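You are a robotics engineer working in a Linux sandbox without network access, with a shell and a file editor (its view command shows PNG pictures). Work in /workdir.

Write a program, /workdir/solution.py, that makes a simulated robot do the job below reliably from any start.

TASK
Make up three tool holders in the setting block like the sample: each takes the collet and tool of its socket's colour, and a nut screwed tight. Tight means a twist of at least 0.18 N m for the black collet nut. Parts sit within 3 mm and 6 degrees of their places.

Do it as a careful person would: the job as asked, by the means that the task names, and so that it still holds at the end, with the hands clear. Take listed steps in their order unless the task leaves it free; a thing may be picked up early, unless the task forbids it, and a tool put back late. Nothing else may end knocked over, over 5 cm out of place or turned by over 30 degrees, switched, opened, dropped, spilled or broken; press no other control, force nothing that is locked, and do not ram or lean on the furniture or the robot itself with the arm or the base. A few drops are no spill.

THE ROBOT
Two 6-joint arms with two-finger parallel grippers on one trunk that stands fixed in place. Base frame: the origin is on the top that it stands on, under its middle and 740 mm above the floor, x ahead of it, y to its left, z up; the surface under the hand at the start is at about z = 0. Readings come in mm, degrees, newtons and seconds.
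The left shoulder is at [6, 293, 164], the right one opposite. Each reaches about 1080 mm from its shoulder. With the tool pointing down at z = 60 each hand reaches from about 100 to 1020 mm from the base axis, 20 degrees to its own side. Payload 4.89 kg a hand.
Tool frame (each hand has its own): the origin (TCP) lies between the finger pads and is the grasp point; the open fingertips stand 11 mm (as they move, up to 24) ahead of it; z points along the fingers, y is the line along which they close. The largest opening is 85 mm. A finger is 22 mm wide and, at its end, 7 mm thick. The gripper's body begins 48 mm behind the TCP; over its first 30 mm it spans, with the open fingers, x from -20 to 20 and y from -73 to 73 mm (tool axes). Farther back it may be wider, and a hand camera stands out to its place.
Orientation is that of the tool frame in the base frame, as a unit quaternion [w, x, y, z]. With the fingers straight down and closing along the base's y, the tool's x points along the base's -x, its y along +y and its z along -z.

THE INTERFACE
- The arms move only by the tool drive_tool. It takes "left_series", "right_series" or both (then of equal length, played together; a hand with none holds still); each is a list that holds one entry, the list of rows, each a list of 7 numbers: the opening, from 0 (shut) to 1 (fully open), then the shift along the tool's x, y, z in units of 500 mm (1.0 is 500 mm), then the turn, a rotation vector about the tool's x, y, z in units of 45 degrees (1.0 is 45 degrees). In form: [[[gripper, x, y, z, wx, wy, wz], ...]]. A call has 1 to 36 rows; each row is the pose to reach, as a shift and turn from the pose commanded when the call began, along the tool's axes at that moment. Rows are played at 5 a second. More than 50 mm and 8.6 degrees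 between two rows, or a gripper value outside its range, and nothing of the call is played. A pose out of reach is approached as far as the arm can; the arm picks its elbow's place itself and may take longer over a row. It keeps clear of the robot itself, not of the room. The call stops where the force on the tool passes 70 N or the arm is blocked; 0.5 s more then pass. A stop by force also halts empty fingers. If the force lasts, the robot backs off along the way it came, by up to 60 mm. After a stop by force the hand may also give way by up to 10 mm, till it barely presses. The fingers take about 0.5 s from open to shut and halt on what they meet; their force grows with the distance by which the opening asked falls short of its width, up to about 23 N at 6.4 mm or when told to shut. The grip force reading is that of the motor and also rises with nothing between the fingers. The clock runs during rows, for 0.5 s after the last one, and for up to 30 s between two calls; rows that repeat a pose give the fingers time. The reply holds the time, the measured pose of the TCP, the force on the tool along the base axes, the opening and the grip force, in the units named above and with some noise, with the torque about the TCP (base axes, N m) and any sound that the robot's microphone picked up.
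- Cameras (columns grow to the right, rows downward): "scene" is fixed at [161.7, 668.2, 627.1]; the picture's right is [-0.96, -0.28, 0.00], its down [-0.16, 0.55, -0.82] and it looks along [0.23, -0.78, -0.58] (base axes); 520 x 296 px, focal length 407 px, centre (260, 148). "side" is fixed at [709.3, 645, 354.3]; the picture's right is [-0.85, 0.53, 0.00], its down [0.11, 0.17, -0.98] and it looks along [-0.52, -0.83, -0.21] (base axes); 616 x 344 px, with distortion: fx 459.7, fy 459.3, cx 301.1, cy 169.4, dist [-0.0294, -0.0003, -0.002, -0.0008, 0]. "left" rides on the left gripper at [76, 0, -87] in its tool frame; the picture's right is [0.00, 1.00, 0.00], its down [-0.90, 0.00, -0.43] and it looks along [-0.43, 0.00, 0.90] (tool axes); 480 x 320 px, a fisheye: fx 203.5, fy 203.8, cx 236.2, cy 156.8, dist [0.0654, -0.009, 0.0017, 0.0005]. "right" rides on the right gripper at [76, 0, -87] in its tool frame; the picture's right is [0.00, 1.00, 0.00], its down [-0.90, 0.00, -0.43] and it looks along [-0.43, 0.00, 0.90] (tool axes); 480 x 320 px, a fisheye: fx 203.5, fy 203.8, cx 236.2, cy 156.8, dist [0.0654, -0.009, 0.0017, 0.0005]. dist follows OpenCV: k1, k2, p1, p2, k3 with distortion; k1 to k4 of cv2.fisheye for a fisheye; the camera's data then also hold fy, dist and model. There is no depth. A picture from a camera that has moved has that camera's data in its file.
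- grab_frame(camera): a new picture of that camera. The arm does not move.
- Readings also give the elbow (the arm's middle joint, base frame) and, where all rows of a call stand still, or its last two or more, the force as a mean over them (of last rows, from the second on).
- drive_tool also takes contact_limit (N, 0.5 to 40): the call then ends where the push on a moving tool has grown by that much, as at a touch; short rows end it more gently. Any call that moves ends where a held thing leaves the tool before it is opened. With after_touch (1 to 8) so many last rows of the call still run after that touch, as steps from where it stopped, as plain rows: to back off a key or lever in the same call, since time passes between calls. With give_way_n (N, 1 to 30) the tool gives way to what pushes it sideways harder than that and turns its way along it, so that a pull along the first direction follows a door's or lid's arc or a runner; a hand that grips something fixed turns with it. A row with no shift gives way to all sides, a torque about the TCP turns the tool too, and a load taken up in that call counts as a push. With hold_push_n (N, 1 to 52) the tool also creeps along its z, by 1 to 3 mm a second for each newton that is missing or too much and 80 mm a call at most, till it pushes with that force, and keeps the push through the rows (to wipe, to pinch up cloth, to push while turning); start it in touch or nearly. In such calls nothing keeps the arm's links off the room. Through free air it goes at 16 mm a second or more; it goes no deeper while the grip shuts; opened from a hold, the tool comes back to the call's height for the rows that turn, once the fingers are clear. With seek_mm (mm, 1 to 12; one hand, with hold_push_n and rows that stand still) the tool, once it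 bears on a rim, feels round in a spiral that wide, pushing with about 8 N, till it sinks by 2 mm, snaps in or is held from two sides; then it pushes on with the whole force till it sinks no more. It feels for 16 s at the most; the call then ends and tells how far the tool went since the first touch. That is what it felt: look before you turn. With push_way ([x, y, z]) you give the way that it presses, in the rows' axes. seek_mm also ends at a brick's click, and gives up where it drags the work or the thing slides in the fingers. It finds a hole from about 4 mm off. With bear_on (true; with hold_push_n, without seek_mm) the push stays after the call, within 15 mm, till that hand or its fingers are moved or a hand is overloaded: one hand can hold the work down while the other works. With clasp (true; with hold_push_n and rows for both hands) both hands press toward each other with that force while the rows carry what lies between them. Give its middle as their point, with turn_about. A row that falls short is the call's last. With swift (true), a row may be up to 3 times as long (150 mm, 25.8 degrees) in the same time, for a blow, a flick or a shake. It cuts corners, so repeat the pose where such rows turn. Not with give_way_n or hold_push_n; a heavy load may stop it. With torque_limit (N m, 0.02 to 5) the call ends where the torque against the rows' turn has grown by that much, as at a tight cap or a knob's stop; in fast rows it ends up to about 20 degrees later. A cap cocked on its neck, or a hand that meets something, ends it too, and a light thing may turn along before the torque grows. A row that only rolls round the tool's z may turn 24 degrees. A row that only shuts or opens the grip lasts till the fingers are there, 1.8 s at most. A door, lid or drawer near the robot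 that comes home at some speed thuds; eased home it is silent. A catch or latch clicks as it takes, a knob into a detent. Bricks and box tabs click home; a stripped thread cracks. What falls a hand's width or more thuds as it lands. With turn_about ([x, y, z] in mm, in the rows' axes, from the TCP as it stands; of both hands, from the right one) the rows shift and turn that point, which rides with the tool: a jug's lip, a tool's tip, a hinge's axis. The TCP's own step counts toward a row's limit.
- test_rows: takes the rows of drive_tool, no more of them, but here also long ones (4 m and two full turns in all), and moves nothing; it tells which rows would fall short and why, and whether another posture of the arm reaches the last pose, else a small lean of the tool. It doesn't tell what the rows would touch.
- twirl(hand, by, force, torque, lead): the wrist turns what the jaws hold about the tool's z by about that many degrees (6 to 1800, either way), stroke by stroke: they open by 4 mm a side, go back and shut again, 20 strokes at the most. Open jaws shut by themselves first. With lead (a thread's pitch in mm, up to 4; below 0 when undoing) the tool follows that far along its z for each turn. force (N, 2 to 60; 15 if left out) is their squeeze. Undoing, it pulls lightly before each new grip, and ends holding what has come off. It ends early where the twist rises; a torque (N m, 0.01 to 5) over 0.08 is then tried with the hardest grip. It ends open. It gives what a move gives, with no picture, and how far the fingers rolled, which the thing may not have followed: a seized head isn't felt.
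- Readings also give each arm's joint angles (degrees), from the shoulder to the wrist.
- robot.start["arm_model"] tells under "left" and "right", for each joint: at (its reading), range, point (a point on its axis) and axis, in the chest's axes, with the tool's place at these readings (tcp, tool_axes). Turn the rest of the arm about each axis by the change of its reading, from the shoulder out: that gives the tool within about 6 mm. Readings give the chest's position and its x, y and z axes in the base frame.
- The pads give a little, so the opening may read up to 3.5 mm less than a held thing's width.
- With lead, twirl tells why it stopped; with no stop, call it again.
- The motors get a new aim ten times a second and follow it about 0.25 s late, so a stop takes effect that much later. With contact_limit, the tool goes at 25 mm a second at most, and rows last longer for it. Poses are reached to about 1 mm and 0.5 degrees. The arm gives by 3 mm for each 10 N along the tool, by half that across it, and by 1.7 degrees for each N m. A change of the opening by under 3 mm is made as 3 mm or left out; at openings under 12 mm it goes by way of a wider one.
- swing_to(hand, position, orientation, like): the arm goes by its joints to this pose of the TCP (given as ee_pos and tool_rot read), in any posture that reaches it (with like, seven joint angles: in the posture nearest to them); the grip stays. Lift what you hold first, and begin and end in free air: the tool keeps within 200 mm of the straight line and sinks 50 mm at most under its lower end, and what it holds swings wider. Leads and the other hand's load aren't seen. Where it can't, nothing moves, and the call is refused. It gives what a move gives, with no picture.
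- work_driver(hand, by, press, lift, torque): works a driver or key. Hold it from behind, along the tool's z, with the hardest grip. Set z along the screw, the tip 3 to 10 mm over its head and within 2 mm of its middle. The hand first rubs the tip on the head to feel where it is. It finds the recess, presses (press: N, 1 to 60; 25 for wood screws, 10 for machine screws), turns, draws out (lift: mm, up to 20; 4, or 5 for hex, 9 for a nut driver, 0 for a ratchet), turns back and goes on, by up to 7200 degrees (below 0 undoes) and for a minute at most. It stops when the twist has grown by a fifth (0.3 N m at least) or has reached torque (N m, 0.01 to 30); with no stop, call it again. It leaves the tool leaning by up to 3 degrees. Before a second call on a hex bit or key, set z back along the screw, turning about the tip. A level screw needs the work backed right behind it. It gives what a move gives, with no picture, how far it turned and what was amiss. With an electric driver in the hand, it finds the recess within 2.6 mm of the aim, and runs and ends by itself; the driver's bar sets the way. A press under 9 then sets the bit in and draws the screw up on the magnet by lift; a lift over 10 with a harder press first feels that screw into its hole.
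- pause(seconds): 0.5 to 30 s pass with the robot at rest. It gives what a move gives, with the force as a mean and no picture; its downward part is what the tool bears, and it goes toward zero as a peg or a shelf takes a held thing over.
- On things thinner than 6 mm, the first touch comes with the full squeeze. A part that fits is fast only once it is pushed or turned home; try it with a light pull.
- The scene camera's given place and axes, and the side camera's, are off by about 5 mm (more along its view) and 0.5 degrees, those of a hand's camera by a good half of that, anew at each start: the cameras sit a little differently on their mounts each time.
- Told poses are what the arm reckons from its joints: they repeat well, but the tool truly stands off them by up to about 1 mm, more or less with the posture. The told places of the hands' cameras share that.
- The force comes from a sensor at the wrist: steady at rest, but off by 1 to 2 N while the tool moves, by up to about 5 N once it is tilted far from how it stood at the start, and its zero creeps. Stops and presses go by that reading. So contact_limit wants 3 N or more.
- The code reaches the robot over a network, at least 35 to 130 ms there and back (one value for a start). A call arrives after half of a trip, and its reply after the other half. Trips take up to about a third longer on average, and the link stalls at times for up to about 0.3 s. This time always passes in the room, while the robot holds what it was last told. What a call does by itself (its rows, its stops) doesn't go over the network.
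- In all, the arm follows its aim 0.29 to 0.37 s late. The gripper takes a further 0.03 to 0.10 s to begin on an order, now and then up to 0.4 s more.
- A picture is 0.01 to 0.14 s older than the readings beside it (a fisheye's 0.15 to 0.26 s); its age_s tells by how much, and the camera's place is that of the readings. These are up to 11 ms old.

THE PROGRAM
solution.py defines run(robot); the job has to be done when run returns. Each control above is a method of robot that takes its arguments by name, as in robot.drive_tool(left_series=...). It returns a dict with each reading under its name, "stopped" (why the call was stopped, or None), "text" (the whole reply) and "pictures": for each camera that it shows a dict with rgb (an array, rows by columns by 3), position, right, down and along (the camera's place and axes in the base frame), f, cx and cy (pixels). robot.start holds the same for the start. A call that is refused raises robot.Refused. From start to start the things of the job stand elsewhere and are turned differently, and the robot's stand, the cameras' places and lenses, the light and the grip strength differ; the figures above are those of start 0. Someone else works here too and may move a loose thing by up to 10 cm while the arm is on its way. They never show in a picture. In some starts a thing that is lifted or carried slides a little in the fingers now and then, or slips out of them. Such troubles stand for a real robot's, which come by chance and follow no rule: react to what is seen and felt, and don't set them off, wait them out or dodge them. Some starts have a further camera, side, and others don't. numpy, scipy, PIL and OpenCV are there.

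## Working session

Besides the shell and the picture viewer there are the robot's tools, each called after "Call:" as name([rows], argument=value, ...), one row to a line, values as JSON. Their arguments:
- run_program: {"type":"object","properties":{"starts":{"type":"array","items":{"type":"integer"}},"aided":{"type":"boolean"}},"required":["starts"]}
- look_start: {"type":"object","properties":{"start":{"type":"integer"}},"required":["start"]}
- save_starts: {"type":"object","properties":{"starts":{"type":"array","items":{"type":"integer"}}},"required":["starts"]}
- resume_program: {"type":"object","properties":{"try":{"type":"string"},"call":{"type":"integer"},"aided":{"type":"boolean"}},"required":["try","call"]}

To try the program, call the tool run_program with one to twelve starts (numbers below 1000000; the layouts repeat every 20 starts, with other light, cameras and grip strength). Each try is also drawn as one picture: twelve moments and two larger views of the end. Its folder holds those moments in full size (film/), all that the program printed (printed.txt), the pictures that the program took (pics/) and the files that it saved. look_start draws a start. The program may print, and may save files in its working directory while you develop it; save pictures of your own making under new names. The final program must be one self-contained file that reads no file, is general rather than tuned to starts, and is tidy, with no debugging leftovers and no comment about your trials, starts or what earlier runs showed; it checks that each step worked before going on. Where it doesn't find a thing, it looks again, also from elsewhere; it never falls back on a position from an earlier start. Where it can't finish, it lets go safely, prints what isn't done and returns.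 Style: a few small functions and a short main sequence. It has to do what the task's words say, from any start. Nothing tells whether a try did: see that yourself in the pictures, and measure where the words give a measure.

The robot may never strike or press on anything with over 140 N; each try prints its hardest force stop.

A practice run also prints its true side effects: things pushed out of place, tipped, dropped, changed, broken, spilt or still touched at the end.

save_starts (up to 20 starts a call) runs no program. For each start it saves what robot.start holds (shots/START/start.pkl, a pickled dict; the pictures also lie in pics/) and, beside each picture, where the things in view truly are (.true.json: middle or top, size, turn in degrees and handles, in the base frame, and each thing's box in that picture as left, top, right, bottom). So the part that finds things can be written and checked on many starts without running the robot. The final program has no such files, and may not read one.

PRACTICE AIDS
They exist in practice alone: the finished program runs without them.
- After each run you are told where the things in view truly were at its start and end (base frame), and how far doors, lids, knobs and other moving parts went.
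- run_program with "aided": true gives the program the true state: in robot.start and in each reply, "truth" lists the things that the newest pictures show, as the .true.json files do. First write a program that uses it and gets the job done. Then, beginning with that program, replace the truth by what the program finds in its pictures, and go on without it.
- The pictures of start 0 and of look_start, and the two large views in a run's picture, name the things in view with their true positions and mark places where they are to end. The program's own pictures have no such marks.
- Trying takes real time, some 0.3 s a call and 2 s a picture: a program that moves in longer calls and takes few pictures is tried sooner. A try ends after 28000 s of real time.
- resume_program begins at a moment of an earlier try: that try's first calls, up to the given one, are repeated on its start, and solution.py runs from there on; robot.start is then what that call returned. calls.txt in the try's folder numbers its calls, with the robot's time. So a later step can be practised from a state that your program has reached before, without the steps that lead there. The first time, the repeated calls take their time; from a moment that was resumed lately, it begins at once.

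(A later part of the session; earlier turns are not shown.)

```bash
cd /workdir && cat build.sh && wc -l src/*.py && cat src/a_shapes.py src/b_arm.py
```

```text
#!/bin/bash
# ./build.sh final | ./build.sh "OPT.update(...)"
cd /workdir/src
if [ "$1" = final ]; then cat a_shapes.py b_arm.py c_sight.py d_find.py e_job.py > ../solution.py
else cat a_shapes.py b_arm.py c_sight.py d_find.py e_job.py > ../solution.py; python -c "
import sys; open('../solution.py','a').write(open('z_dev.py').read().replace('#OPT',sys.argv[1]))" "$1"; fi
python -m py_compile ../solution.py && wc -l ../solution.py
  278 src/a_shapes.py
  270 src/b_arm.py
  184 src/c_sight.py
  164 src/d_find.py
   51 src/dev_eye0.py
  156 src/dev_job0.py
  378 src/e_job.py
  102 src/z_dev.py
 1583 total
"""Makes up three tool holders in the setting block: holder, collet, tool, nut, tightened.

The right arm does the work and sees through its hand camera; the left arm is parked.
Lengths are in mm, angles in degrees. A hand pose is (x, y, z, yaw, tilt), where the
tilt is about the line along which the fingers close.
"""
import heapq
import itertools
from collections import Counter, namedtuple
from dataclasses import dataclass, field, replace

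import cv2
import numpy as np
from scipy.optimize import least_squares, minimize
from scipy.spatial.transform import Rotation

UP = np.array([0.0, 0.0, 1.0])
COLOURS = ('yellow', 'blue', 'red')


class Trouble(Exception):
    """A step did not go as planned."""


# ---------------------------------------------------------------- shapes

Piece = namedtuple('Piece', 'paint centre half radius corners')


def rod(paint, z0, z1, r0, r1=None, limits=(np.inf, np.inf), at=(0, 0)):
    """A cylinder or cone along z, cut off flat at the limits in x and y."""
    ring = np.c_[np.cos(np.arange(32) * np.pi / 16), np.sin(np.arange(32) * np.pi / 16)]
    corners = np.vstack([np.c_[np.clip(r * ring, np.negative(limits), limits) + at, np.full(32, z)]
                         for z, r in ((z0, r0), (z1, r1 or r0))])
    return Piece(paint, np.array([*at, (z0 + z1) / 2]), np.ptp(corners, axis=0) / 2, max(r0, r1 or r0), corners)


def box(paint, z0, z1, half_x, half_y, at=(0, 0)):
    return rod(paint, z0, z1, 1.15 * np.hypot(half_x, half_y), limits=(half_x, half_y), at=at)


def tool_shape(end, paint, tip, radius, length):
    return [rod('own', 39.5, 48, radius), rod(end, 0, 17, radius), rod(paint, 17, 39.5, radius),
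            rod(paint, 48, length - 5, radius, 0.8 * radius), rod(tip, length - 5, length - 1, 0.8 * radius, 0.6 * radius)]


# The first piece of each shape is the one by which it is spotted.
SOCKET_PITCH = 72
SHAPES = {
    'holder': [rod('dark', 34, 49, 21.3, limits=(22, 17.3)), rod('chrome', 0, 34, 7.5, 12.7), rod('dark', 49, 59.5, 14),
               rod('steel', 59.5, 73.5, 13.8)],
    'collet': [rod('own', 23.5, 32, 11), rod('chrome', 0, 23.5, 8, 11), rod(None, 32, 33, 6), rod('steel', 0, 0.1, 8)],
    'nut': [rod('dark', 1, 18, 18.2), rod('dark', 18, 22.8, 18.2, 13.5), rod('glossy', 22.8, 22.9, 13.5),
            rod('dark', 22.9, 23, 7), rod('hollow', 0.9, 1, 14)],
    'tap': tool_shape('dark', 'dark', 'dark', 4, 76),
    'reamer': tool_shape('chrome', 'chrome', 'steel', 5, 82),
    'drill': tool_shape('gold', 'yellow', 'yellow', 6, 88),
    'socket': [box('own', 41, 47, 13, 6, at=(0, 24.75)), box('own', 41, 47, 13, 6, at=(0, -24.75)),
               box('grey', 0, 41, 36, 32), rod('dark', 41, 41.1, 13.5)],
    'tab': [box('grey', 0, 8, 9, 20), rod('dark', 8, 12, 6)],
    'rack': [box('white', 39, 40, 100, 32), box('grey', 0, 39, 100, 32)],
    'stand': [box('white', 21, 22, 75, 48), box('grey', 0, 21, 75, 48)],
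    'sample': [box('grey', 0, 8, 45, 56, at=(-9, 0)), box('grey', 8, 46, 31, 32), rod('dark', 46, 102, 20), rod('yellow', 102, 150, 5)],
    'can': [rod('red', 132, 178, 31), rod('white', 25, 132, 33), rod('red', 0, 25, 33)],
}
TOOLS = {'yellow': 'tap', 'blue': 'reamer', 'red': 'drill'}
LYING = {'holder': (68, 90), 'collet': (83,), 'nut': (90,), 'tap': (90,), 'reamer': (90,), 'drill': (90,)}
ROUND = ('collet', 'nut', 'can', *TOOLS.values())


def turn(axis, degrees):
    c, s = np.cos(np.radians(degrees)), np.sin(np.radians(degrees))
    return np.array({'y': [[c, 0, s], [0, 1, 0], [-s, 0, c]], 'z': [[c, -s, 0], [s, c, 0], [0, 0, 1]]}[axis])


def heading(vector):
    return np.degrees(np.arctan2(vector[1], vector[0]))


def wrapped(degrees, period=360):
    return (degrees + period / 2) % period - period / 2


@dataclass(eq=False)
class Thing:
    """A rigid thing: the middle of its lower face, and its axes as columns."""
    kind: str
    foot: np.ndarray
    axes: np.ndarray = field(default_factory=lambda: np.eye(3))
    colour: str = None

    def paint(self, piece):
        """Shiny faces are bright where they mirror the ceiling; upright ones mirror what lies round them, and have no paint."""
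        chrome, gold, glossy = ('steel', 'yellow', 'dark') if self.lying else (None, None, 'steel')
        return {'own': self.colour, 'chrome': chrome, 'gold': gold, 'glossy': glossy}.get(piece.paint, piece.paint)

    def at(self, *local):
        return self.foot + self.axes @ local

    def carried(self, origin, axes):
        return replace(self, foot=origin + axes @ self.foot, axes=axes @ self.axes)

    def seen_from(self, origin, axes):
        return replace(self, foot=axes.T @ (self.foot - origin), axes=axes.T @ self.axes)

    def resting_at(self, height):
        return replace(self, foot=self.foot + (height - self.bottom) * UP)

    def shifted(self, by):
        """Shifted by the first three numbers and turned about its middle by the last three."""
        turned = cv2.Rodrigues(np.radians(by[3:]))[0]
        return replace(self, foot=self.middle + by[:3] + turned @ (self.foot - self.middle), axes=turned @ self.axes)

    @property
    def name(self):
        return self.kind, self.colour

    @property
    def radius(self):
        return max(np.linalg.norm(p.corners - [0, 0, self.length / 2], axis=1).max() for p in SHAPES[self.kind])

    @property
    def length(self):
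        return max(p.centre[2] + p.half[2] for p in SHAPES[self.kind])

    @property
    def middle(self):
        return self.at(0, 0, self.length / 2)

    @property
    def lean(self):
        return np.degrees(np.arccos(np.clip(self.axes[2, 2], -1, 1)))

    @property
    def bearing(self):
        return heading(self.axes[:, 2]) if 8 < self.lean < 172 else 0

    @property
    def lying(self):
        return abs(self.axes[2, 2]) < 0.9

    @property
    def bottom(self):
        return self.foot[2] + min(0, *((piece.corners @ self.axes[2]).min() for piece in SHAPES[self.kind]))

    @property
    def mark(self):
        return self.at(*SHAPES[self.kind][0].centre)

    def balls(self):
        return np.array([(*self.at(0, 0, p.centre[2] + t * p.half[2]), min(p.half[:2]))
                         for p in SHAPES[self.kind] for t in (-0.6, 0, 0.6)])

    def surface(self):
        rings = [piece.corners[:32] * (1 - t) + piece.corners[32:] * t for piece in SHAPES[self.kind] for t in np.linspace(0, 1, 7)]
        return self.foot + np.vstack(rings) @ self.axes.T

    def hides(self, piece, point, eye):
        """Whether the piece may stand between the point and the eye."""
        point, eye = (np.array([point, eye]) - self.foot) @ self.axes - piece.centre
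        nearest = np.clip(point, -piece.half, piece.half)
        return (nearest - point) @ (eye - nearest) > 0

    def gap(self, balls):
        local = (balls[:, :3] - self.foot) @ self.axes
        gaps = []
        for piece in SHAPES[self.kind]:
            d = np.abs(local - piece.centre)
            out = np.maximum(d - piece.half, 0)
            across = np.maximum(np.hypot(out[:, 0], out[:, 1]), np.hypot(d[:, 0], d[:, 1]) - piece.radius)
            gaps.append((np.hypot(across, out[:, 2]) - balls[:, 3]).min())
        return min(gaps)


# ---------------------------------------------------------------- the robot's body

SHOULDERS = {'right': np.array([60.0, -420, 164]), 'left': np.array([60.0, 420, 164])}
ARM_BASE = np.array([[60.0, -420, 42, 104]])
UPPER_ARM, FOREARM, WRIST_OFFSET, HAND_LENGTH = 425, 392, 134, 242


def chain(a, b, radius, count):
    t = np.arange(count)[:, None] / (count - 1)
    return np.append(a, radius) * (1 - t) + np.append(b, radius) * t


MAST = np.vstack([chain((0, 0, 0), (0, 0, 30), 55, 2), chain((-85, 0, 100), (65, 0, 100), 30, 5),
                  chain((10, 0, 110), (-230, 0, 900), 32, 20)])


def frame(pose):
    return np.array(pose[:3], float), turn('z', pose[3]) @ np.diag([-1.0, 1, -1]) @ turn('y', pose[4])


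def backed(pose, distance):
    origin, axes = frame(pose)
    return np.r_[origin - distance * axes[:, 2], pose[3:]]


def raised(pose, height):
    return pose + np.array([0, 0, height, 0, 0])


def fingertip(width):
    return 24.5 - 13.5 * (width / 85) ** 2.6


def hand_balls(width):
    """Balls that fill the hand, in the tool frame."""
    tip, balls = fingertip(width), []
    for side in (-1, 1):
        y = side * (width / 2 + 4)
        balls += [chain((x, y, tip - 3.5), (x, y, tip - 36), 4.2, 6) for x in (-7.5, 0, 7.5)]
        balls += [chain((0, y + side * 2, tip - 22), (0, y + side * 5, tip - 36), 6, 2)]
        balls += [chain((x, y + side * 7, tip - 48), (x, side * (46 + 0.18 * width), -66), 12, 4) for x in (-8, 8)]
    return np.vstack(balls + [chain((0, -45, -70), (0, 45, -70), 22, 5), chain((0, 0, -105), (0, 0, -225), 41, 5),
                              [(76, 0, -90, 22), (50, 0, -112, 12), (-45, 0, -100, 24)]])


def placed(balls, pose):
    origin, axes = frame(pose)
    return np.c_[origin + balls[:, :3] @ axes.T, balls[:, 3]]


def wrist_polar(hand, pose):
    """Radius and bearing of the wrist about the arm's base, and the bearing of the arm's plane."""
    offset = backed(pose, HAND_LENGTH)[:3] - SHOULDERS[hand]
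    radius, side = np.hypot(*offset[:2]), 1 if hand == 'right' else -1
    return radius, heading(offset), heading(offset) - side * np.degrees(np.arcsin(min(1, WRIST_OFFSET / radius)))


def arm_balls(hand, pose):
    """Balls that fill the arm's inner and outer links, and how far the joints are from their ends."""
    radius, _, plane = wrist_polar(hand, pose)
    shoulder, wrist, side = SHOULDERS[hand], backed(pose, HAND_LENGTH)[:3], 1 if hand == 'right' else -1
    out, inward = (turn('z', plane) * [1, side, 1]).T[:2]
    link = np.cross(frame(pose)[1][:, 2], inward) * side
    link /= np.linalg.norm(link)
    end = wrist - 100 * link - 127 * inward
    ahead, above = (end - shoulder) @ out, (end - shoulder)[2]
    span = np.hypot(ahead, above)
    rise = np.arctan2(above, ahead) + np.arccos(min(1, (UPPER_ARM ** 2 + span ** 2 - FOREARM ** 2) / (2 * UPPER_ARM * span)))
    elbow = shoulder + UPPER_ARM * (np.cos(rise) * out + np.sin(rise) * UP)
    inner = [chain(shoulder - 160 * UP, shoulder + 20 * UP, 70, 4), chain(shoulder + 60 * inward, shoulder + 150 * inward, 62, 3),
             chain(shoulder + 138 * inward, elbow + 138 * inward, 50, 8), chain(elbow + 30 * inward, elbow + 150 * inward, 58, 3)]
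    outer = [chain(elbow + 7 * inward, end, 40, 9), chain(end - 15 * inward, end + 120 * inward, 42, 4),
             chain(wrist - 125 * link, wrist, 42, 4)]
    return np.vstack(inner), np.vstack(outer), min(radius - 200, span - 170, 795 - span, 160 - abs(wrapped(pose[3] - plane)))


def ball_gap(a, b):
    return (np.linalg.norm(a[:, None, :3] - b[:, :3], axis=2) - a[:, None, 3] - b[:, 3]).min()


def sweep(hand, start, goal, bulge=0):
    """Poses from start to goal round the arm's base, so that the wrist never winds past its stop."""
    def polar(pose):
        radius, bearing, plane = wrist_polar(hand, pose)
        return np.array([radius, bearing, pose[2], plane - bearing + wrapped(pose[3] - plane), pose[4]])

    poses = []
    for t in np.linspace(0, 1, 12):
        radius, bearing, z, yaw, tilt = polar(start) * (1 - t) + polar(goal) * t
        wrist = SHOULDERS[hand] + (radius + bulge * np.sin(np.pi * t)) * turn('z', bearing)[:, 0]
        x, y = backed(np.r_[wrist, bearing + yaw, tilt], -HAND_LENGTH)[:2]
        poses.append(np.array([x, y, z, bearing + yaw, tilt]))
    return poses


def spaced(poses, step):
    """The way through the poses, in even steps of at most this length and 8 degrees."""
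    way = np.array(poses)
    way[:, 3] = np.unwrap(way[:, 3], period=360)
    legs = np.diff(way, axis=0)
    steps = np.maximum(np.linalg.norm(legs[:, :3], axis=1) / step, np.hypot(legs[:, 3], legs[:, 4]) / 8)
    marks = np.r_[0, np.cumsum(steps + 1e-6)]
    stops = np.linspace(0, marks[-1], int(np.ceil(marks[-1])) + 1)[1:]
    return list(np.array([np.interp(stops, marks, column) for column in way.T]).T)


# ---------------------------------------------------------------- driving an arm

class Arm:
    def __init__(self, robot, hand):
        self.robot, self.hand, self.reply = robot, hand, robot.start
        self.opening, self.held = 85, None
        self.aim = self.measured()

    def read(self, name):
        return self.reply[f'{self.hand}_{name}']

    def measured(self):
        return np.array(self.read('ee_pos'), float), Rotation.from_quat(np.roll(self.read('tool_rot'), -1)).as_matrix()

    @property
    def pose(self):
        origin, axes = self.aim
        return np.r_[origin, heading(axes[:, 1]) - 90, np.degrees(np.arctan2(axes[2, 0], -axes[2, 2]))]

    def series(self, poses):
        origin, axes = self.aim
        rows = [[self.opening / 85, *(axes.T @ (p - origin) / 500), *Rotation.from_matrix(axes.T @ r).as_rotvec(degrees=True) / 45]
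                for p, r in map(frame, poses)]
        return {f'{self.hand}_series': [np.array(rows).tolist()]}

    def reaches(self, poses):
        return 'fall short' not in self.robot.test_rows(**self.series(poses))['text']

    def lag(self):
        return np.linalg.norm(self.measured()[0] - self.aim[0])

    def drive(self, poses, **options):
        """Plays the poses as rows; says whether they all ran."""
        self.reply = self.robot.drive_tool(**self.series(poses), **options)
        self.aim = frame(poses[-1])
        if not self.reply['stopped'] and self.lag() > 4:
            self.reply = self.robot.pause(seconds=1)
        arrived = not self.reply['stopped'] and self.lag() < 8
        if self.reply['stopped'] or (self.lag() > 4 and np.linalg.norm(self.read('wrist_force')) < 8):
            self.aim = self.measured()
        return arrived

    def rest(self):
        """Lets the hand come to rest in free air, and goes on from where it then is."""
        self.reply = self.robot.pause(seconds=0.5)
        self.aim = self.measured()

    def follow(self, poses, step=45, rest=0, **options):
        way = spaced([self.pose, *poses], step) + [poses[-1]] * rest
        return all(self.drive(way[i:i + 22], **options) for i in range(0, len(way), 22))

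    def move(self, *poses, **options):
        if not self.follow(poses, **options):
            raise Trouble((self.reply['stopped'] or 'the arm fell short').split('): ')[-1].split(';')[0])

    def settle(self, pose):
        """Moves to the pose, and takes out what the joints fall short by."""
        self.move(pose, rest=2)
        miss = pose[:2] - self.measured()[0][:2]
        if np.hypot(*miss) > 0.35:
            self.move(pose + np.r_[0.7 * miss, 0, 0, 0], rest=2)

    def touch(self, pose, step=3):
        """Moves to the pose or until it meets something; says whether it got there."""
        return self.follow([pose], step=step, contact_limit=5)

    def seek(self):
        """Presses down and feels round for a hole."""
        self.drive([self.pose] * 3, hold_push_n=8, seek_mm=5, push_way=(-self.aim[1][2]).tolist())
        self.aim = self.measured()

    def twirl(self, by, **options):
        """Turns what lies between the fingers; gives by how many degrees."""
        self.reply = self.robot.twirl(hand=self.hand, by=by, **options)
        self.aim = self.measured()
        return np.copysign(self.reply['fingers rolled'], by)

    def check_hold(self):
        if self.read('grip_width') < PINCHES[self.held.kind].width - 3:
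            raise Trouble(f'the {self.held.kind} has slipped out')

    def grip(self, opening):
        self.opening = opening
        self.drive([self.pose] * 2)
        return self.read('grip_width')


# ---------------------------------------------------------------- finding a clear way

HUB = np.array([400.0, -150, 300, 0, 0])


@dataclass
class Room:
    """What stands in the way of the right arm: things, the walls round the bench, and the robot itself."""
    things: list = field(default_factory=list)
    fitted: list = field(default_factory=list)
    bench: np.ndarray = field(default_factory=lambda: np.array([[-np.inf] * 2, [np.inf] * 2]))
    body: np.ndarray = field(default_factory=MAST.copy)

    def all(self, *kinds):
        return [thing for thing in self.things if thing.kind in kinds]

    def fixtures(self):
        return [thing for thing in self.things if thing.kind not in PINCHES]

    def loose(self):
        return [part for part in self.all(*PINCHES) if part not in self.fitted]

    def missing(self, names):
        return list((Counter(names) - Counter(thing.name for thing in self.things)).elements())

    def on_bench(self, points, margin=0):
        return np.all((self.bench[0] + margin < points[..., :2]) & (points[..., :2] < self.bench[1] - margin), axis=-1)

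    def clearance(self, pose, hand, but=()):
        """The least room to spare at this pose; the hand is given as balls in the tool frame."""
        inner, outer, joints = arm_balls('right', pose)
        hand = placed(hand, pose)
        whole = np.vstack([hand, inner[7:], outer])
        walls = min((whole[:, 1] - whole[:, 3]).min() - self.bench[0, 1], self.bench[1, 0] - 30 - (whole[:, 0] + whole[:, 3]).max())
        far = min(joints, walls - 20, ball_gap(hand, inner) - 30, ball_gap(outer[9:], inner[:15]) - 35, ball_gap(whole, self.body) - 15)
        if far < 0:
            return far
        near = np.vstack([hand, outer + [0, 0, 0, 22]])
        return min(far + 15, (hand[:, 2] - hand[:, 3]).min() + 1.5, ball_gap(hand, ARM_BASE),
                   *(thing.gap(near) for thing in self.things if thing not in but))

    def direct_ways(self, start, goal, hand):
        """Yields clear ways, shortest first, each as three legs: up, across and down."""
        first, last = self.clearance(start, hand), self.clearance(goal, hand)
        lifts = (0, 25, 55, 100, 160)
        for up, down, bulge in sorted(itertools.product(lifts, lifts, (0, 70, -90, 150)), key=lambda detour: np.abs(detour).sum()):
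            across = sweep('right', raised(start, up), raised(goal, down), bulge)
            poses = spaced([start, *across, goal], 20)
            if all(self.clearance(poses[i], hand) > min(14, first + 4 * i - 1, last + 4 * (len(poses) - 1 - i) - 1)
                   for i in sorted(range(len(poses)), key=lambda i: i % 5)):
                yield [across[:1]] * (up > 0) + [across] + [[goal]] * (down > 0)

    def ways(self, start, goal, hand):
        yield from self.direct_ways(start, goal, hand)
        for there, on in zip(self.direct_ways(start, HUB, hand), self.direct_ways(HUB, goal, hand)):
            yield there + on


def hand_with(opening, held):
    """Balls that fill the hand and the held part, which may have slid down in the fingers, or swung round if held askew."""
    if not held:
        return hand_balls(opening)
    swing = (0, 0, 0, held.lying * (np.linalg.norm(held.middle) + held.length / 2))
    return np.vstack([hand_balls(opening), held.balls(), chain(held.foot, held.at(0, 0, -15), 5, 3), swing])


def best_first(options, clearance, ample=8):
    """Yields the clear ones of the (cost, option) pairs, cheapest first; room short of ample adds to the cost."""
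    queue = [(cost, i, False, option) for i, (cost, option) in enumerate(options)]
    heapq.heapify(queue)
    while queue:
        cost, i, checked, option = heapq.heappop(queue)
        if checked:
            yield option
        elif (spare := clearance(option)) > 0:
            heapq.heappush(queue, (cost + max(0, ample - spare), i, True, option))


def travel(arm, room, goal, *onward):
    """Takes the hand to the goal if it can get there and on through the further poses; says whether it did."""
    for legs in itertools.islice(room.ways(arm.pose, goal, hand_with(arm.opening, arm.held)), 2):
        if arm.reaches([*itertools.chain(*legs), *onward]):
            for leg in legs:
                arm.move(*leg)
            return True
    return False


def travel_to_any(arm, room, options):
    for poses in itertools.islice(options, 12):
        if travel(arm, room, *poses):
            return poses
    raise Trouble('there is no clear way')


# ---------------------------------------------------------------- grasps

# Where a part is held for fitting: its width there, the height on it, and how low on it a finger may reach.
Pinch = namedtuple('Pinch', 'width height lowest')
PINCHES = {'holder': Pinch(28, 65, 50.5), 'collet': Pinch(22, 28, 18.5), 'nut': Pinch(38, 17, 7),
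           'tap': Pinch(8, 58, 38), 'reamer': Pinch(10, 58, 38), 'drill': Pinch(12, 58, 38)}
Grasp = namedtuple('Grasp', 'height depth spin tilt shift fits')
MOST_TILT = 56


def grasp_pose(part, grasp):
    """The hand's pose, with the fingertips past the part's axis but off the ground; and the width between the pads."""
    yaw = part.bearing + grasp.spin
    axes = frame([0, 0, 0, yaw, grasp.tilt])[1]
    tips = part.at(0, 0, grasp.height) + axes @ [grasp.shift, 0, grasp.depth]
    tips[2] = max(tips[2], max(0, part.bottom) + 1 + 11 * abs(axes[2, 0]))
    x, y, z = ((part.surface() - tips) @ axes).T
    y = np.append(y[(abs(x) < 11) & (z < 0)], 0)
    return np.r_[tips + axes @ [0, (y.min() + y.max()) / 2, -fingertip(np.ptp(y))], yaw, grasp.tilt], np.ptp(y)


def fitting_grasps(part):
    """Yields the grasps in which a part can go into its place, each with a cost; the camera must see a tool from its side."""
    width, height, lowest = PINCHES[part.kind]
    if part.lean <= 8:
        turns = [(spin, tilt, tilt, abs(tilt)) for spin in range(0, 360, 15) for tilt in range(-45, 1 if part.kind in TOOLS.values() else 46, 15)]
    else:
        slants = [(min(45, part.lean) + more, abs(more)) for more in (0, -7, 7, -15)]
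        turns = [(90 - 90 * side, side * (part.lean - slant), slant, cost) for side in (1, -1) for slant, cost in slants]
    for (spin, tilt, slant, cost), shift in itertools.product(turns, (0, -5, 5)):
        depth = (height - lowest - 11 * abs(np.sin(np.radians(slant)))) / np.cos(np.radians(slant))
        grasp = Grasp(height, np.clip(depth, 3.5, 20), spin, tilt, shift, True)
        if abs(tilt) < 62 and abs(grasp_pose(part, grasp)[1] - width) < 3:
            yield 0.1 * cost + 0.4 * abs(shift), grasp


def moving_grasps(part):
    """Yields grasps that only serve to move or turn a fallen part, across it, from end to end or askew, each with a cost."""
    middle = part.length / 2
    holds = [(middle, depth, spin, 0) for depth in (7, 20) for spin in range(0, 360, 15)]
    holds += [(height, 5, spin, 0) for height in np.linspace(6, part.length - 6, 4) for spin in (0, 180)]
    holds += [(middle, 20, spin, shift) for spin in (90, 270) for shift in (-6, 6)]
    for (height, depth, spin, shift), tilt in itertools.product(holds * bool(part.lean > 8), range(-60, 61, 15)):
        _, closing, along = part.axes[:, 2] @ frame([0, 0, 0, part.bearing + spin, tilt])[1]
        cost = 6 * along + 30 * (along > 0.8) + 10 * abs(closing) * (spin % 90 > 0) + 0.2 * abs(closing) * (20 - depth)
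        yield cost + 0.1 * abs(height - middle) + (tilt / 45) ** 4 + 0.4 * abs(shift), Grasp(height, depth, spin, tilt, shift, False)


def resting_tilt(held):
    """The hand's tilt that brings the held part nearest to a way in which it can rest: upright if it can be."""
    def cost(tilt):
        pose = [0, 0, 0, 0, tilt]
        part, fingers = held.carried(*frame(pose)), placed(hand_balls(30), pose)
        leans = LYING[part.kind] if part.kind in TOOLS.values() else (0, *LYING[part.kind], 180)
        return (min(abs(part.lean - lean) + 0.15 * lean for lean in leans) + 0.02 * abs(tilt)
                + 2 * max(0, part.bottom - (fingers[:, 2] - fingers[:, 3]).min()))

    return min(range(-MOST_TILT, MOST_TILT + 1), key=cost)


def upright_tilt(held):
    return np.degrees(np.arctan2(held.axes[0, 2], -held.axes[2, 2]))


def put_pose(held, target, yaw):
    """The hand's pose, at this yaw, that stands the held part upright on the target."""
    turns = np.array([0, 0, 0, yaw, upright_tilt(held)])
    return np.r_[target.foot - frame(turns)[1] @ held.foot, turns[3:]]


def standing_up(part, pose):
    """The hand's poses, from this grasp on, that stand a lying part up on its foot."""
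    held, poses = part.seen_from(*frame(pose)), []
    for tilt in np.linspace(pose[4], upright_tilt(held), 9)[1:]:
        tilted = held.carried(*frame([0, 0, 0, pose[3], tilt]))
        poses.append(np.r_[(part.foot - tilted.foot)[:2], part.bottom + 1 - tilted.bottom, pose[3], tilt])
    return poses


def put_yaws(held, target):
    """Yaws for putting the part down, each with a cost; a holder's flats should face the socket's keys."""
    if held.kind != 'holder':
        return [(yaw, 0) for yaw in range(0, 360, 15)]
    upright = frame(put_pose(held, target, 0))[1] @ held.axes
    fitting = heading(target.axes[:, 0]) - heading(upright[:, 0])
    return [(fitting + spin, 30 * (spin % 180 > 0)) for spin in range(0, 360, 20)]
```

```bash
cd /workdir && cat src/e_job.py
```

```text
# ---------------------------------------------------------------- looking

SURVEY = [(400, -100, 320, 0, 0), (500, -400, 320, 0, 0), (340, -400, 300, 0, 20), (230, -200, 300, 30, 20),
          (230, 160, 320, 0, 0), (480, 190, 300, 0, 0), (520, 200, 300, 0, -20)]
WIDER_SURVEY = [(300, -560, 260, -30, 15), (620, -480, 260, 0, 0), (640, -150, 260, 0, 0), (600, 150, 260, 20, 0),
                (420, 380, 260, 40, 0), (220, 330, 260, 40, 20), (200, 40, 260, 30, 30), (260, -220, 240, 60, 30)]
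CAMERA = np.array([76.0, 0, -87])


class Eye:
    """The camera on the right hand."""

    def __init__(self, arm, room):
        self.arm, self.room, self.mount = arm, room, np.zeros(6)

    def look(self):
        arm = self.arm
        arm.rest()
        links = np.vstack([*arm_balls('right', arm.pose)[:2], self.room.body]) + [0, 0, 0, 12]
        hand = placed(hand_balls(arm.read('grip_width')), arm.pose)
        hand[hand[:, 3] > 10, 3] += 5
        return View(arm.robot.grab_frame(camera='right')['pictures']['right'], np.vstack([hand, links]), self.mount)

    def look_from(self, places):
        """A view from each place that the hand can get to; a place is a list of poses to choose from."""
        self.arm.opening = 85
        return [self.look() for poses in places if any(travel(self.arm, self.room, np.array(pose, float)) for pose in poses)]

    def survey(self, poses):
        return self.look_from([pose] for pose in poses)

    def look_round(self, point, distance):
        """Slanting views of the point from three sides."""
        def poses(side):
            for swerve, slope, twist, farther in itertools.product((0, -30, 30, -60, 60, 180), (28, 45), (0, -60, 60), (0, 60)):
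                camera = point + turn('z', side + swerve) @ turn('y', -slope) @ UP * (distance + farther)
                turns = [side + swerve + twist, 0]
                pose = np.r_[camera - frame([0, 0, 0, *turns])[1] @ CAMERA, turns]
                if self.room.clearance(pose, hand_balls(85)) > 12:
                    yield pose

        outward = heading(point - SHOULDERS['right']) - 20
        return self.look_from(itertools.islice(poses(outward + side), 6) for side in (110, 0, -110))


def find_fixtures(eye, room):
    """Finds the bench, the block and what else stands about, and the camera's mount; gives the views taken."""
    views = []
    for poses in (SURVEY, WIDER_SURVEY):
        views += eye.survey(poses)
        room.bench = bench_bounds(views)
        discover(views, room, FIXTURES)
        if len(room.all('socket')) == 3:
            break
    else:
        raise Trouble('the setting block is not to be seen')
    for kind, distance in (('stand', 220), ('socket', 260)):
        if room.all(kind):
            views += eye.look_round(np.mean([thing.foot for thing in room.all(kind)], axis=0) + 45 * UP, distance)
    eye.mount, room.things = calibrate(views, room.all('socket'))
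    discover(views, room, FIXTURES)
    return views


def find_parts(eye, room, views):
    """Takes stock from the views, and looks farther for as long as parts are missing; at last a faint likeness will do."""
    take_stock(views, room)
    for poses in (SURVEY, WIDER_SURVEY):
        if room.missing(PARTS):
            views = views + eye.survey(poses)
            take_stock(views, room)
    discover(views, room, PARTS, GROUNDS, FAINT_MATCH)


# ---------------------------------------------------------------- picking up

HOVER, NEAR, LIFT = 115, 55, 60


def turn_cost(arm, pose):
    return abs(wrapped(pose[3] - wrist_polar('right', pose)[2]) - wrapped(arm.pose[3] - wrist_polar('right', arm.pose)[2])) / 200


def grasp_clearance(room, part, grasp, opening):
    """The least room to spare while the hand comes in, shuts and lifts."""
    (pose, width), hand = grasp_pose(part, grasp), hand_balls(opening)
    spare = room.clearance(pose, hand, [part])
    later = [(backed(pose, HOVER), hand), (backed(pose, 30), hand), (pose, hand_balls(width)), (raised(pose, LIFT), hand_balls(width))]
    return min([spare] + [room.clearance(*state, [part]) for state in later if spare > 0])


def clear_grasps(arm, room, part, variety):
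    """Yields the best clear grasp for each turn of the hand, those for fitting first, each with the opening for it."""
    def options(grasps):
        for cost, grasp in grasps:
            pose, width = grasp_pose(part, grasp)
            cost += turn_cost(arm, pose) + variety * chance.random()
            yield from ((cost + 0.2 * (18 - play), (grasp, width + play)) for play in (18, 8) if width + play <= 85)

    chance = np.random.default_rng(variety)
    for grasps in (fitting_grasps, moving_grasps):
        turns = set()
        for grasp, opening in best_first(options(grasps(part)), lambda option: grasp_clearance(room, part, *option)):
            if (grasp.spin, grasp.tilt) not in turns:
                turns.add((grasp.spin, grasp.tilt))
                yield grasp, opening


def can_deliver(arm, room, part, grasp, target):
    pose, width = grasp_pose(part, grasp)
    held, others = part.seen_from(*frame(pose)), replace(room, things=[thing for thing in room.things if thing is not part])
    return any(next(others.ways(raised(pose, LIFT), above, hand_with(width, held)), None)
               for above, _ in itertools.islice(put_options(arm, others, held, target), 3))


def hover_over(arm, room, part, target, variety):
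    """Takes the open hand over the part for the best grasp, if possible one that also suits the target."""
    options = clear_grasps(arm, room, part, variety)
    best = list(itertools.islice(options, 10))
    suitable = (option for option in best if target and option[0].fits and can_deliver(arm, room, part, option[0], target))
    for grasp, arm.opening in itertools.chain(suitable, best, itertools.islice(options, 60)):
        pose, _ = grasp_pose(part, grasp)
        if travel(arm, room, backed(pose, HOVER), backed(pose, -8), raised(pose, LIFT)):
            return grasp
    room.things.remove(part)
    raise Trouble(f'there is no clear grasp of the {part.kind}')


def approach(eye, part, target, variety):
    """Brings the hand close to the part, looking at it on the way, until the looks agree; gives the grasp."""
    def confirmed(views):
        before, _ = grasp_pose(part, grasp)
        refit(views, room, part)
        change = grasp_pose(part, grasp)[0] - before
        return np.linalg.norm(change[:3]) < 4 and abs(wrapped(change[3])) < 7

    arm, room = eye.arm, eye.room
    sides = eye.look_round(part.middle, 190) if part.lean > 8 or part.bottom > 6 or variety else []
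    if sides:
        refit(sides, room, part, fit_fallen)
    for _ in range(4):
        grasp = hover_over(arm, room, part, target, variety)
        if confirmed(views := sides + [eye.look()]):
            arm.move(backed(grasp_pose(part, grasp)[0], NEAR))
            if confirmed(views + [eye.look()]):
                return grasp
    raise Trouble(f'the {part.kind} does not keep still')


def lift(arm, room, steps):
    """Goes through the steps as far as there is room, and from there straight up."""
    def is_clear(step):
        poses = [step, raised(step, LIFT)]
        return all(room.clearance(pose, hand_balls(arm.read('grip_width'))) > 0 for pose in poses) and arm.reaches(poses)

    way = [arm.pose, *itertools.takewhile(is_clear, steps)]
    arm.move(*way, raised(way[-1], LIFT), step=20)


def pick(eye, part, target, variety):
    """Lifts the part; says whether it is held in a way that allows fitting it."""
    arm, grasp = eye.arm, approach(eye, part, target, variety)
    pose, width = grasp_pose(part, grasp)
    eye.room.things.remove(part)
    arm.touch(pose, step=5)
    if np.linalg.norm(arm.pose[:3] - pose[:3]) > (6 if part.lying else 3):
        raise Trouble(f'the fingers met something on the way to the {part.kind}')
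    if not (width - 3 if grasp.fits else 4) < arm.grip(0) < width + (3 if grasp.fits else 9):
        raise Trouble(f'the fingers missed the {part.kind}')
    arm.held = part.seen_from(*arm.measured())
    arm.held.foot[1] -= arm.held.at(0, 0, grasp.height)[1]
    would_swing = part.kind == 'holder' and part.lying and grasp.fits
    lift(arm, eye.room, standing_up(part, arm.pose) if would_swing else [])
    return grasp.fits


# ---------------------------------------------------------------- putting down

# The height of a fitted part's foot; above that: where it is let go of, has surely entered its hole, and is carried in.
Seat = namedtuple('Seat', 'height release entered approach')
SEATS = {'holder': Seat(8, 1, 25, 64), 'collet': Seat(60, 6, 16, 44), 'nut': Seat(78, 0, 11, 86),
         'tap': Seat(60, 1, 27, 66), 'reamer': Seat(60, 1, 27, 66), 'drill': Seat(60, 1, 27, 66)}


def put_options(arm, room, held, target):
    """Yields the clear ways to put the held part in its place, each as the poses of approach and release."""
    seat, hand, options = SEATS[held.kind], hand_balls(PINCHES[held.kind].width + 12), []
    for yaw, cost in put_yaws(held, target):
        pose = put_pose(held, target, yaw)
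        if abs(pose[4]) < MOST_TILT:
            options.append((cost + turn_cost(arm, pose), (raised(pose, seat.approach), raised(pose, seat.release))))
    return best_first(options, lambda poses: min(room.clearance(pose, hand) for pose in poses))


def insert(arm, pose):
    """Lowers the held part to the pose, feeling for the hole if it catches; says whether it went all the way."""
    seat = SEATS[arm.held.kind]
    arm.settle(raised(pose, arm.pose[2] - pose[2]))
    for _ in range(2):
        if not arm.touch(raised(arm.pose, pose[2] - arm.pose[2])) and arm.pose[2] > pose[2] + 1.5:
            arm.check_hold()
            arm.seek()
        arm.check_hold()
        if arm.pose[2] - pose[2] + seat.release < seat.entered:
            return arm.pose[2] < pose[2] + 1.5
    raise Trouble(f'the {arm.held.kind} does not go in')


def let_go(arm, rise):
    arm.held = None
    arm.grip(min(85, arm.read('grip_width') + 12))
    arm.move(raised(arm.pose, rise))


def inspect(views, room, target):
    """Enters what stands in the target's place: as fitted if it is down in its seat, else as a loose part."""
    scorer = Scorer([view for view in views if view.shows(target.mark)], room, target)
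    found = scorer.fit(best_spin(scorer, target), freedoms(target, 0, 6))
    spin = wrapped(heading(found.thing.axes[:, 0]) - heading(target.axes[:, 0]), 180)
    if found.match > LEAST_MATCH:
        seated = found.thing.foot[2] - target.foot[2] < (3 if target.kind == 'holder' else 7) and abs(spin) < 20
        room.things.append(target if seated else found.thing)
        room.fitted += [target] * bool(seated)


def put(eye, target):
    arm, room = eye.arm, eye.room
    _, pose = travel_to_any(arm, room, put_options(arm, room, arm.held, target))
    all_the_way = insert(arm, pose)
    let_go(arm, 70)
    if all_the_way and Scorer([eye.look()], room, target).rate(target).match > LEAST_MATCH:
        room.things.append(target)
        room.fitted.append(target)
    else:
        inspect(eye.look_round(target.mark, 200), room, target)


def set_down(arm, room):
    """Puts the held part on a spot of the bench that leaves room to take it up again."""
    def clearance(poses):
        part = arm.held.carried(*frame(poses[1]))
        regrasp = grasp_pose(part, Grasp(part.length / 2, 0, 0, part.lean - 45 if part.lying else 0, 0, False))[0]
        if min(room.clearance(pose, hand_balls(85)) for pose in (poses[0], raised(poses[1], 10), backed(regrasp, 20), backed(regrasp, HOVER))) < 10:
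            return 0
        return min(thing.gap(placed(hand_with(85, arm.held), pose)) for thing in room.things for pose in (poses[1], regrasp))

    tilt = resting_tilt(arm.held)
    height = -arm.held.carried(*frame([0, 0, 0, 0, tilt])).bottom
    poses = [np.array([x, y, height, yaw, tilt]) for x in range(200, 600, 50) for y in range(-500, 250, 50) for yaw in range(0, 360, 60)]
    options = [(abs(np.linalg.norm(pose[:2] - arm.pose[:2]) - 100) / 20 + turn_cost(arm, pose), (raised(pose, LIFT), pose)) for pose in poses]
    _, pose = travel_to_any(arm, room, best_first(options, clearance, 40))
    arm.touch(raised(pose, -4), step=4)
    let_go(arm, LIFT)


def free_hand(arm, room):
    rise = LIFT * (arm.pose[2] < 150)
    if arm.held and arm.read('grip_width') > 3:
        arm.follow([raised(arm.pose, rise)])
        set_down(arm, room)
    else:
        let_go(arm, rise)


def recover(eye, target):
    """Frees the hand, then finds the parts anew."""
    arm, room = eye.arm, eye.room
    free_hand(arm, room)
    if room.missing(PARTS):
        place = np.r_[arm.pose[:2], 20]
        views = eye.look_round(place, 260)
        if np.linalg.norm(place - target.foot) < 130 and target.name in room.missing(PARTS):
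            inspect(views, room, target)
        find_parts(eye, room, views)


def fetch(eye, target, variety):
    """Brings the best placed part to the target; if a loose neighbour hems it in, moves that aside instead."""
    arm, room = eye.arm, eye.room
    parts = [part for part in room.loose() if part.name == target.name]
    if not parts:
        raise Trouble(f'no {target.kind} is to be seen')
    part = min(parts, key=lambda part: np.linalg.norm(part.foot - target.foot) + 300 * part.lying)
    if not any(clear_grasps(arm, room, part, variety)):
        for other in sorted(room.loose(), key=lambda other: other.gap(part.balls())):
            if other is not part and other.gap(part.balls()) < 40 and any(clear_grasps(arm, room, other, variety)):
                pick(eye, other, None, variety)
                return set_down(arm, room)
    if pick(eye, part, target, variety) and next(put_options(arm, room, arm.held, target), None):
        put(eye, target)
    else:
        set_down(arm, room)


def fit_part(eye, target):
    """Seats a part of the target's kind and colour; after a mishap it looks round and tries again."""
    for attempt in range(15):
        try:
            if attempt:
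                recover(eye, target)
            if target not in eye.room.fitted:
                fetch(eye, target, attempt)
        except Trouble as trouble:
            print(f'Trying again: {trouble}')
        if target in eye.room.fitted:
            return
    raise Trouble(f'the {target.kind} could not be fitted')


# ---------------------------------------------------------------- tightening

TWIST, PITCH, THREAD_TURNS = 0.32, 1.5, 3


def tighten(arm, room, nut):
    """Screws the nut down until the wrist feels the twist; if that comes too early, backs it off and starts again."""
    arm.opening, turned = 52, 0
    above = np.r_[nut.at(0, 0, 120), 0, 0]
    travel_to_any(arm, room, [(above, raised(above, -90))])
    for _ in range(6):
        grip = np.r_[nut.at(0, 0, 31 - PITCH * np.clip(turned / 360, 0, THREAD_TURNS)), arm.pose[3], 0]
        arm.move(grip, step=5, contact_limit=8)
        arm.settle(grip)
        turned += arm.twirl(600, lead=PITCH, torque=TWIST)
        felt = arm.reply['stopped'] or ''
        if 'torque' in felt or 'too hard' in felt:
            if turned > 180 * THREAD_TURNS:
                return arm.move(raised(arm.pose, 30), *sweep('right', raised(arm.pose, 30), above))
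            turned += arm.twirl(-turned - 90, lead=-PITCH)
            arm.grip(52)
    raise Trouble('the nut does not get tight')


# ---------------------------------------------------------------- the job

PARKED = np.array([-105.0, 870, 350, 110, 0])


def park_left_arm(robot):
    arm = Arm(robot, 'left')
    arm.move(*sweep('left', arm.pose, PARKED))
    return np.vstack(arm_balls('left', PARKED)[:2])


def plan(sockets):
    """The places to fill, in order; holders and collets go in first, while no tool stands in the hand's way."""
    def place(kind, socket):
        return Thing(kind, socket.at(0, 0, SEATS[kind].height), socket.axes, None if kind in ('holder', 'nut') else socket.colour)

    sockets = sorted(sockets, key=lambda socket: COLOURS.index(socket.colour))
    return ([place(kind, socket) for kind in ('holder', 'collet') for socket in sockets]
            + [place(kind, socket) for socket in sockets for kind in (TOOLS[socket.colour], 'nut')])


def give_up(arm, room, reason, left):
    print(f'Not done, as {reason}. Still to fit or tighten:', ', '.join(' '.join(filter(None, name[::-1])) for name in left))
    try:
        free_hand(arm, room)
    except Trouble as trouble:
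        print(f'The hand could not be freed: {trouble}')


def run(robot):
    arm, room, left = Arm(robot, 'right'), Room(), list(PARTS)
    eye = Eye(arm, room)
    try:
        room.body = np.vstack([MAST, park_left_arm(robot)])
        find_parts(eye, room, find_fixtures(eye, room))
        for target in plan(room.all('socket')):
            fit_part(eye, target)
            if target.kind == 'nut':
                tighten(arm, room, target)
            left.remove(target.name)
        print('All three tool holders are made up and tight.')
    except (Trouble, robot.Refused) as trouble:
        give_up(arm, room, trouble, left)
```

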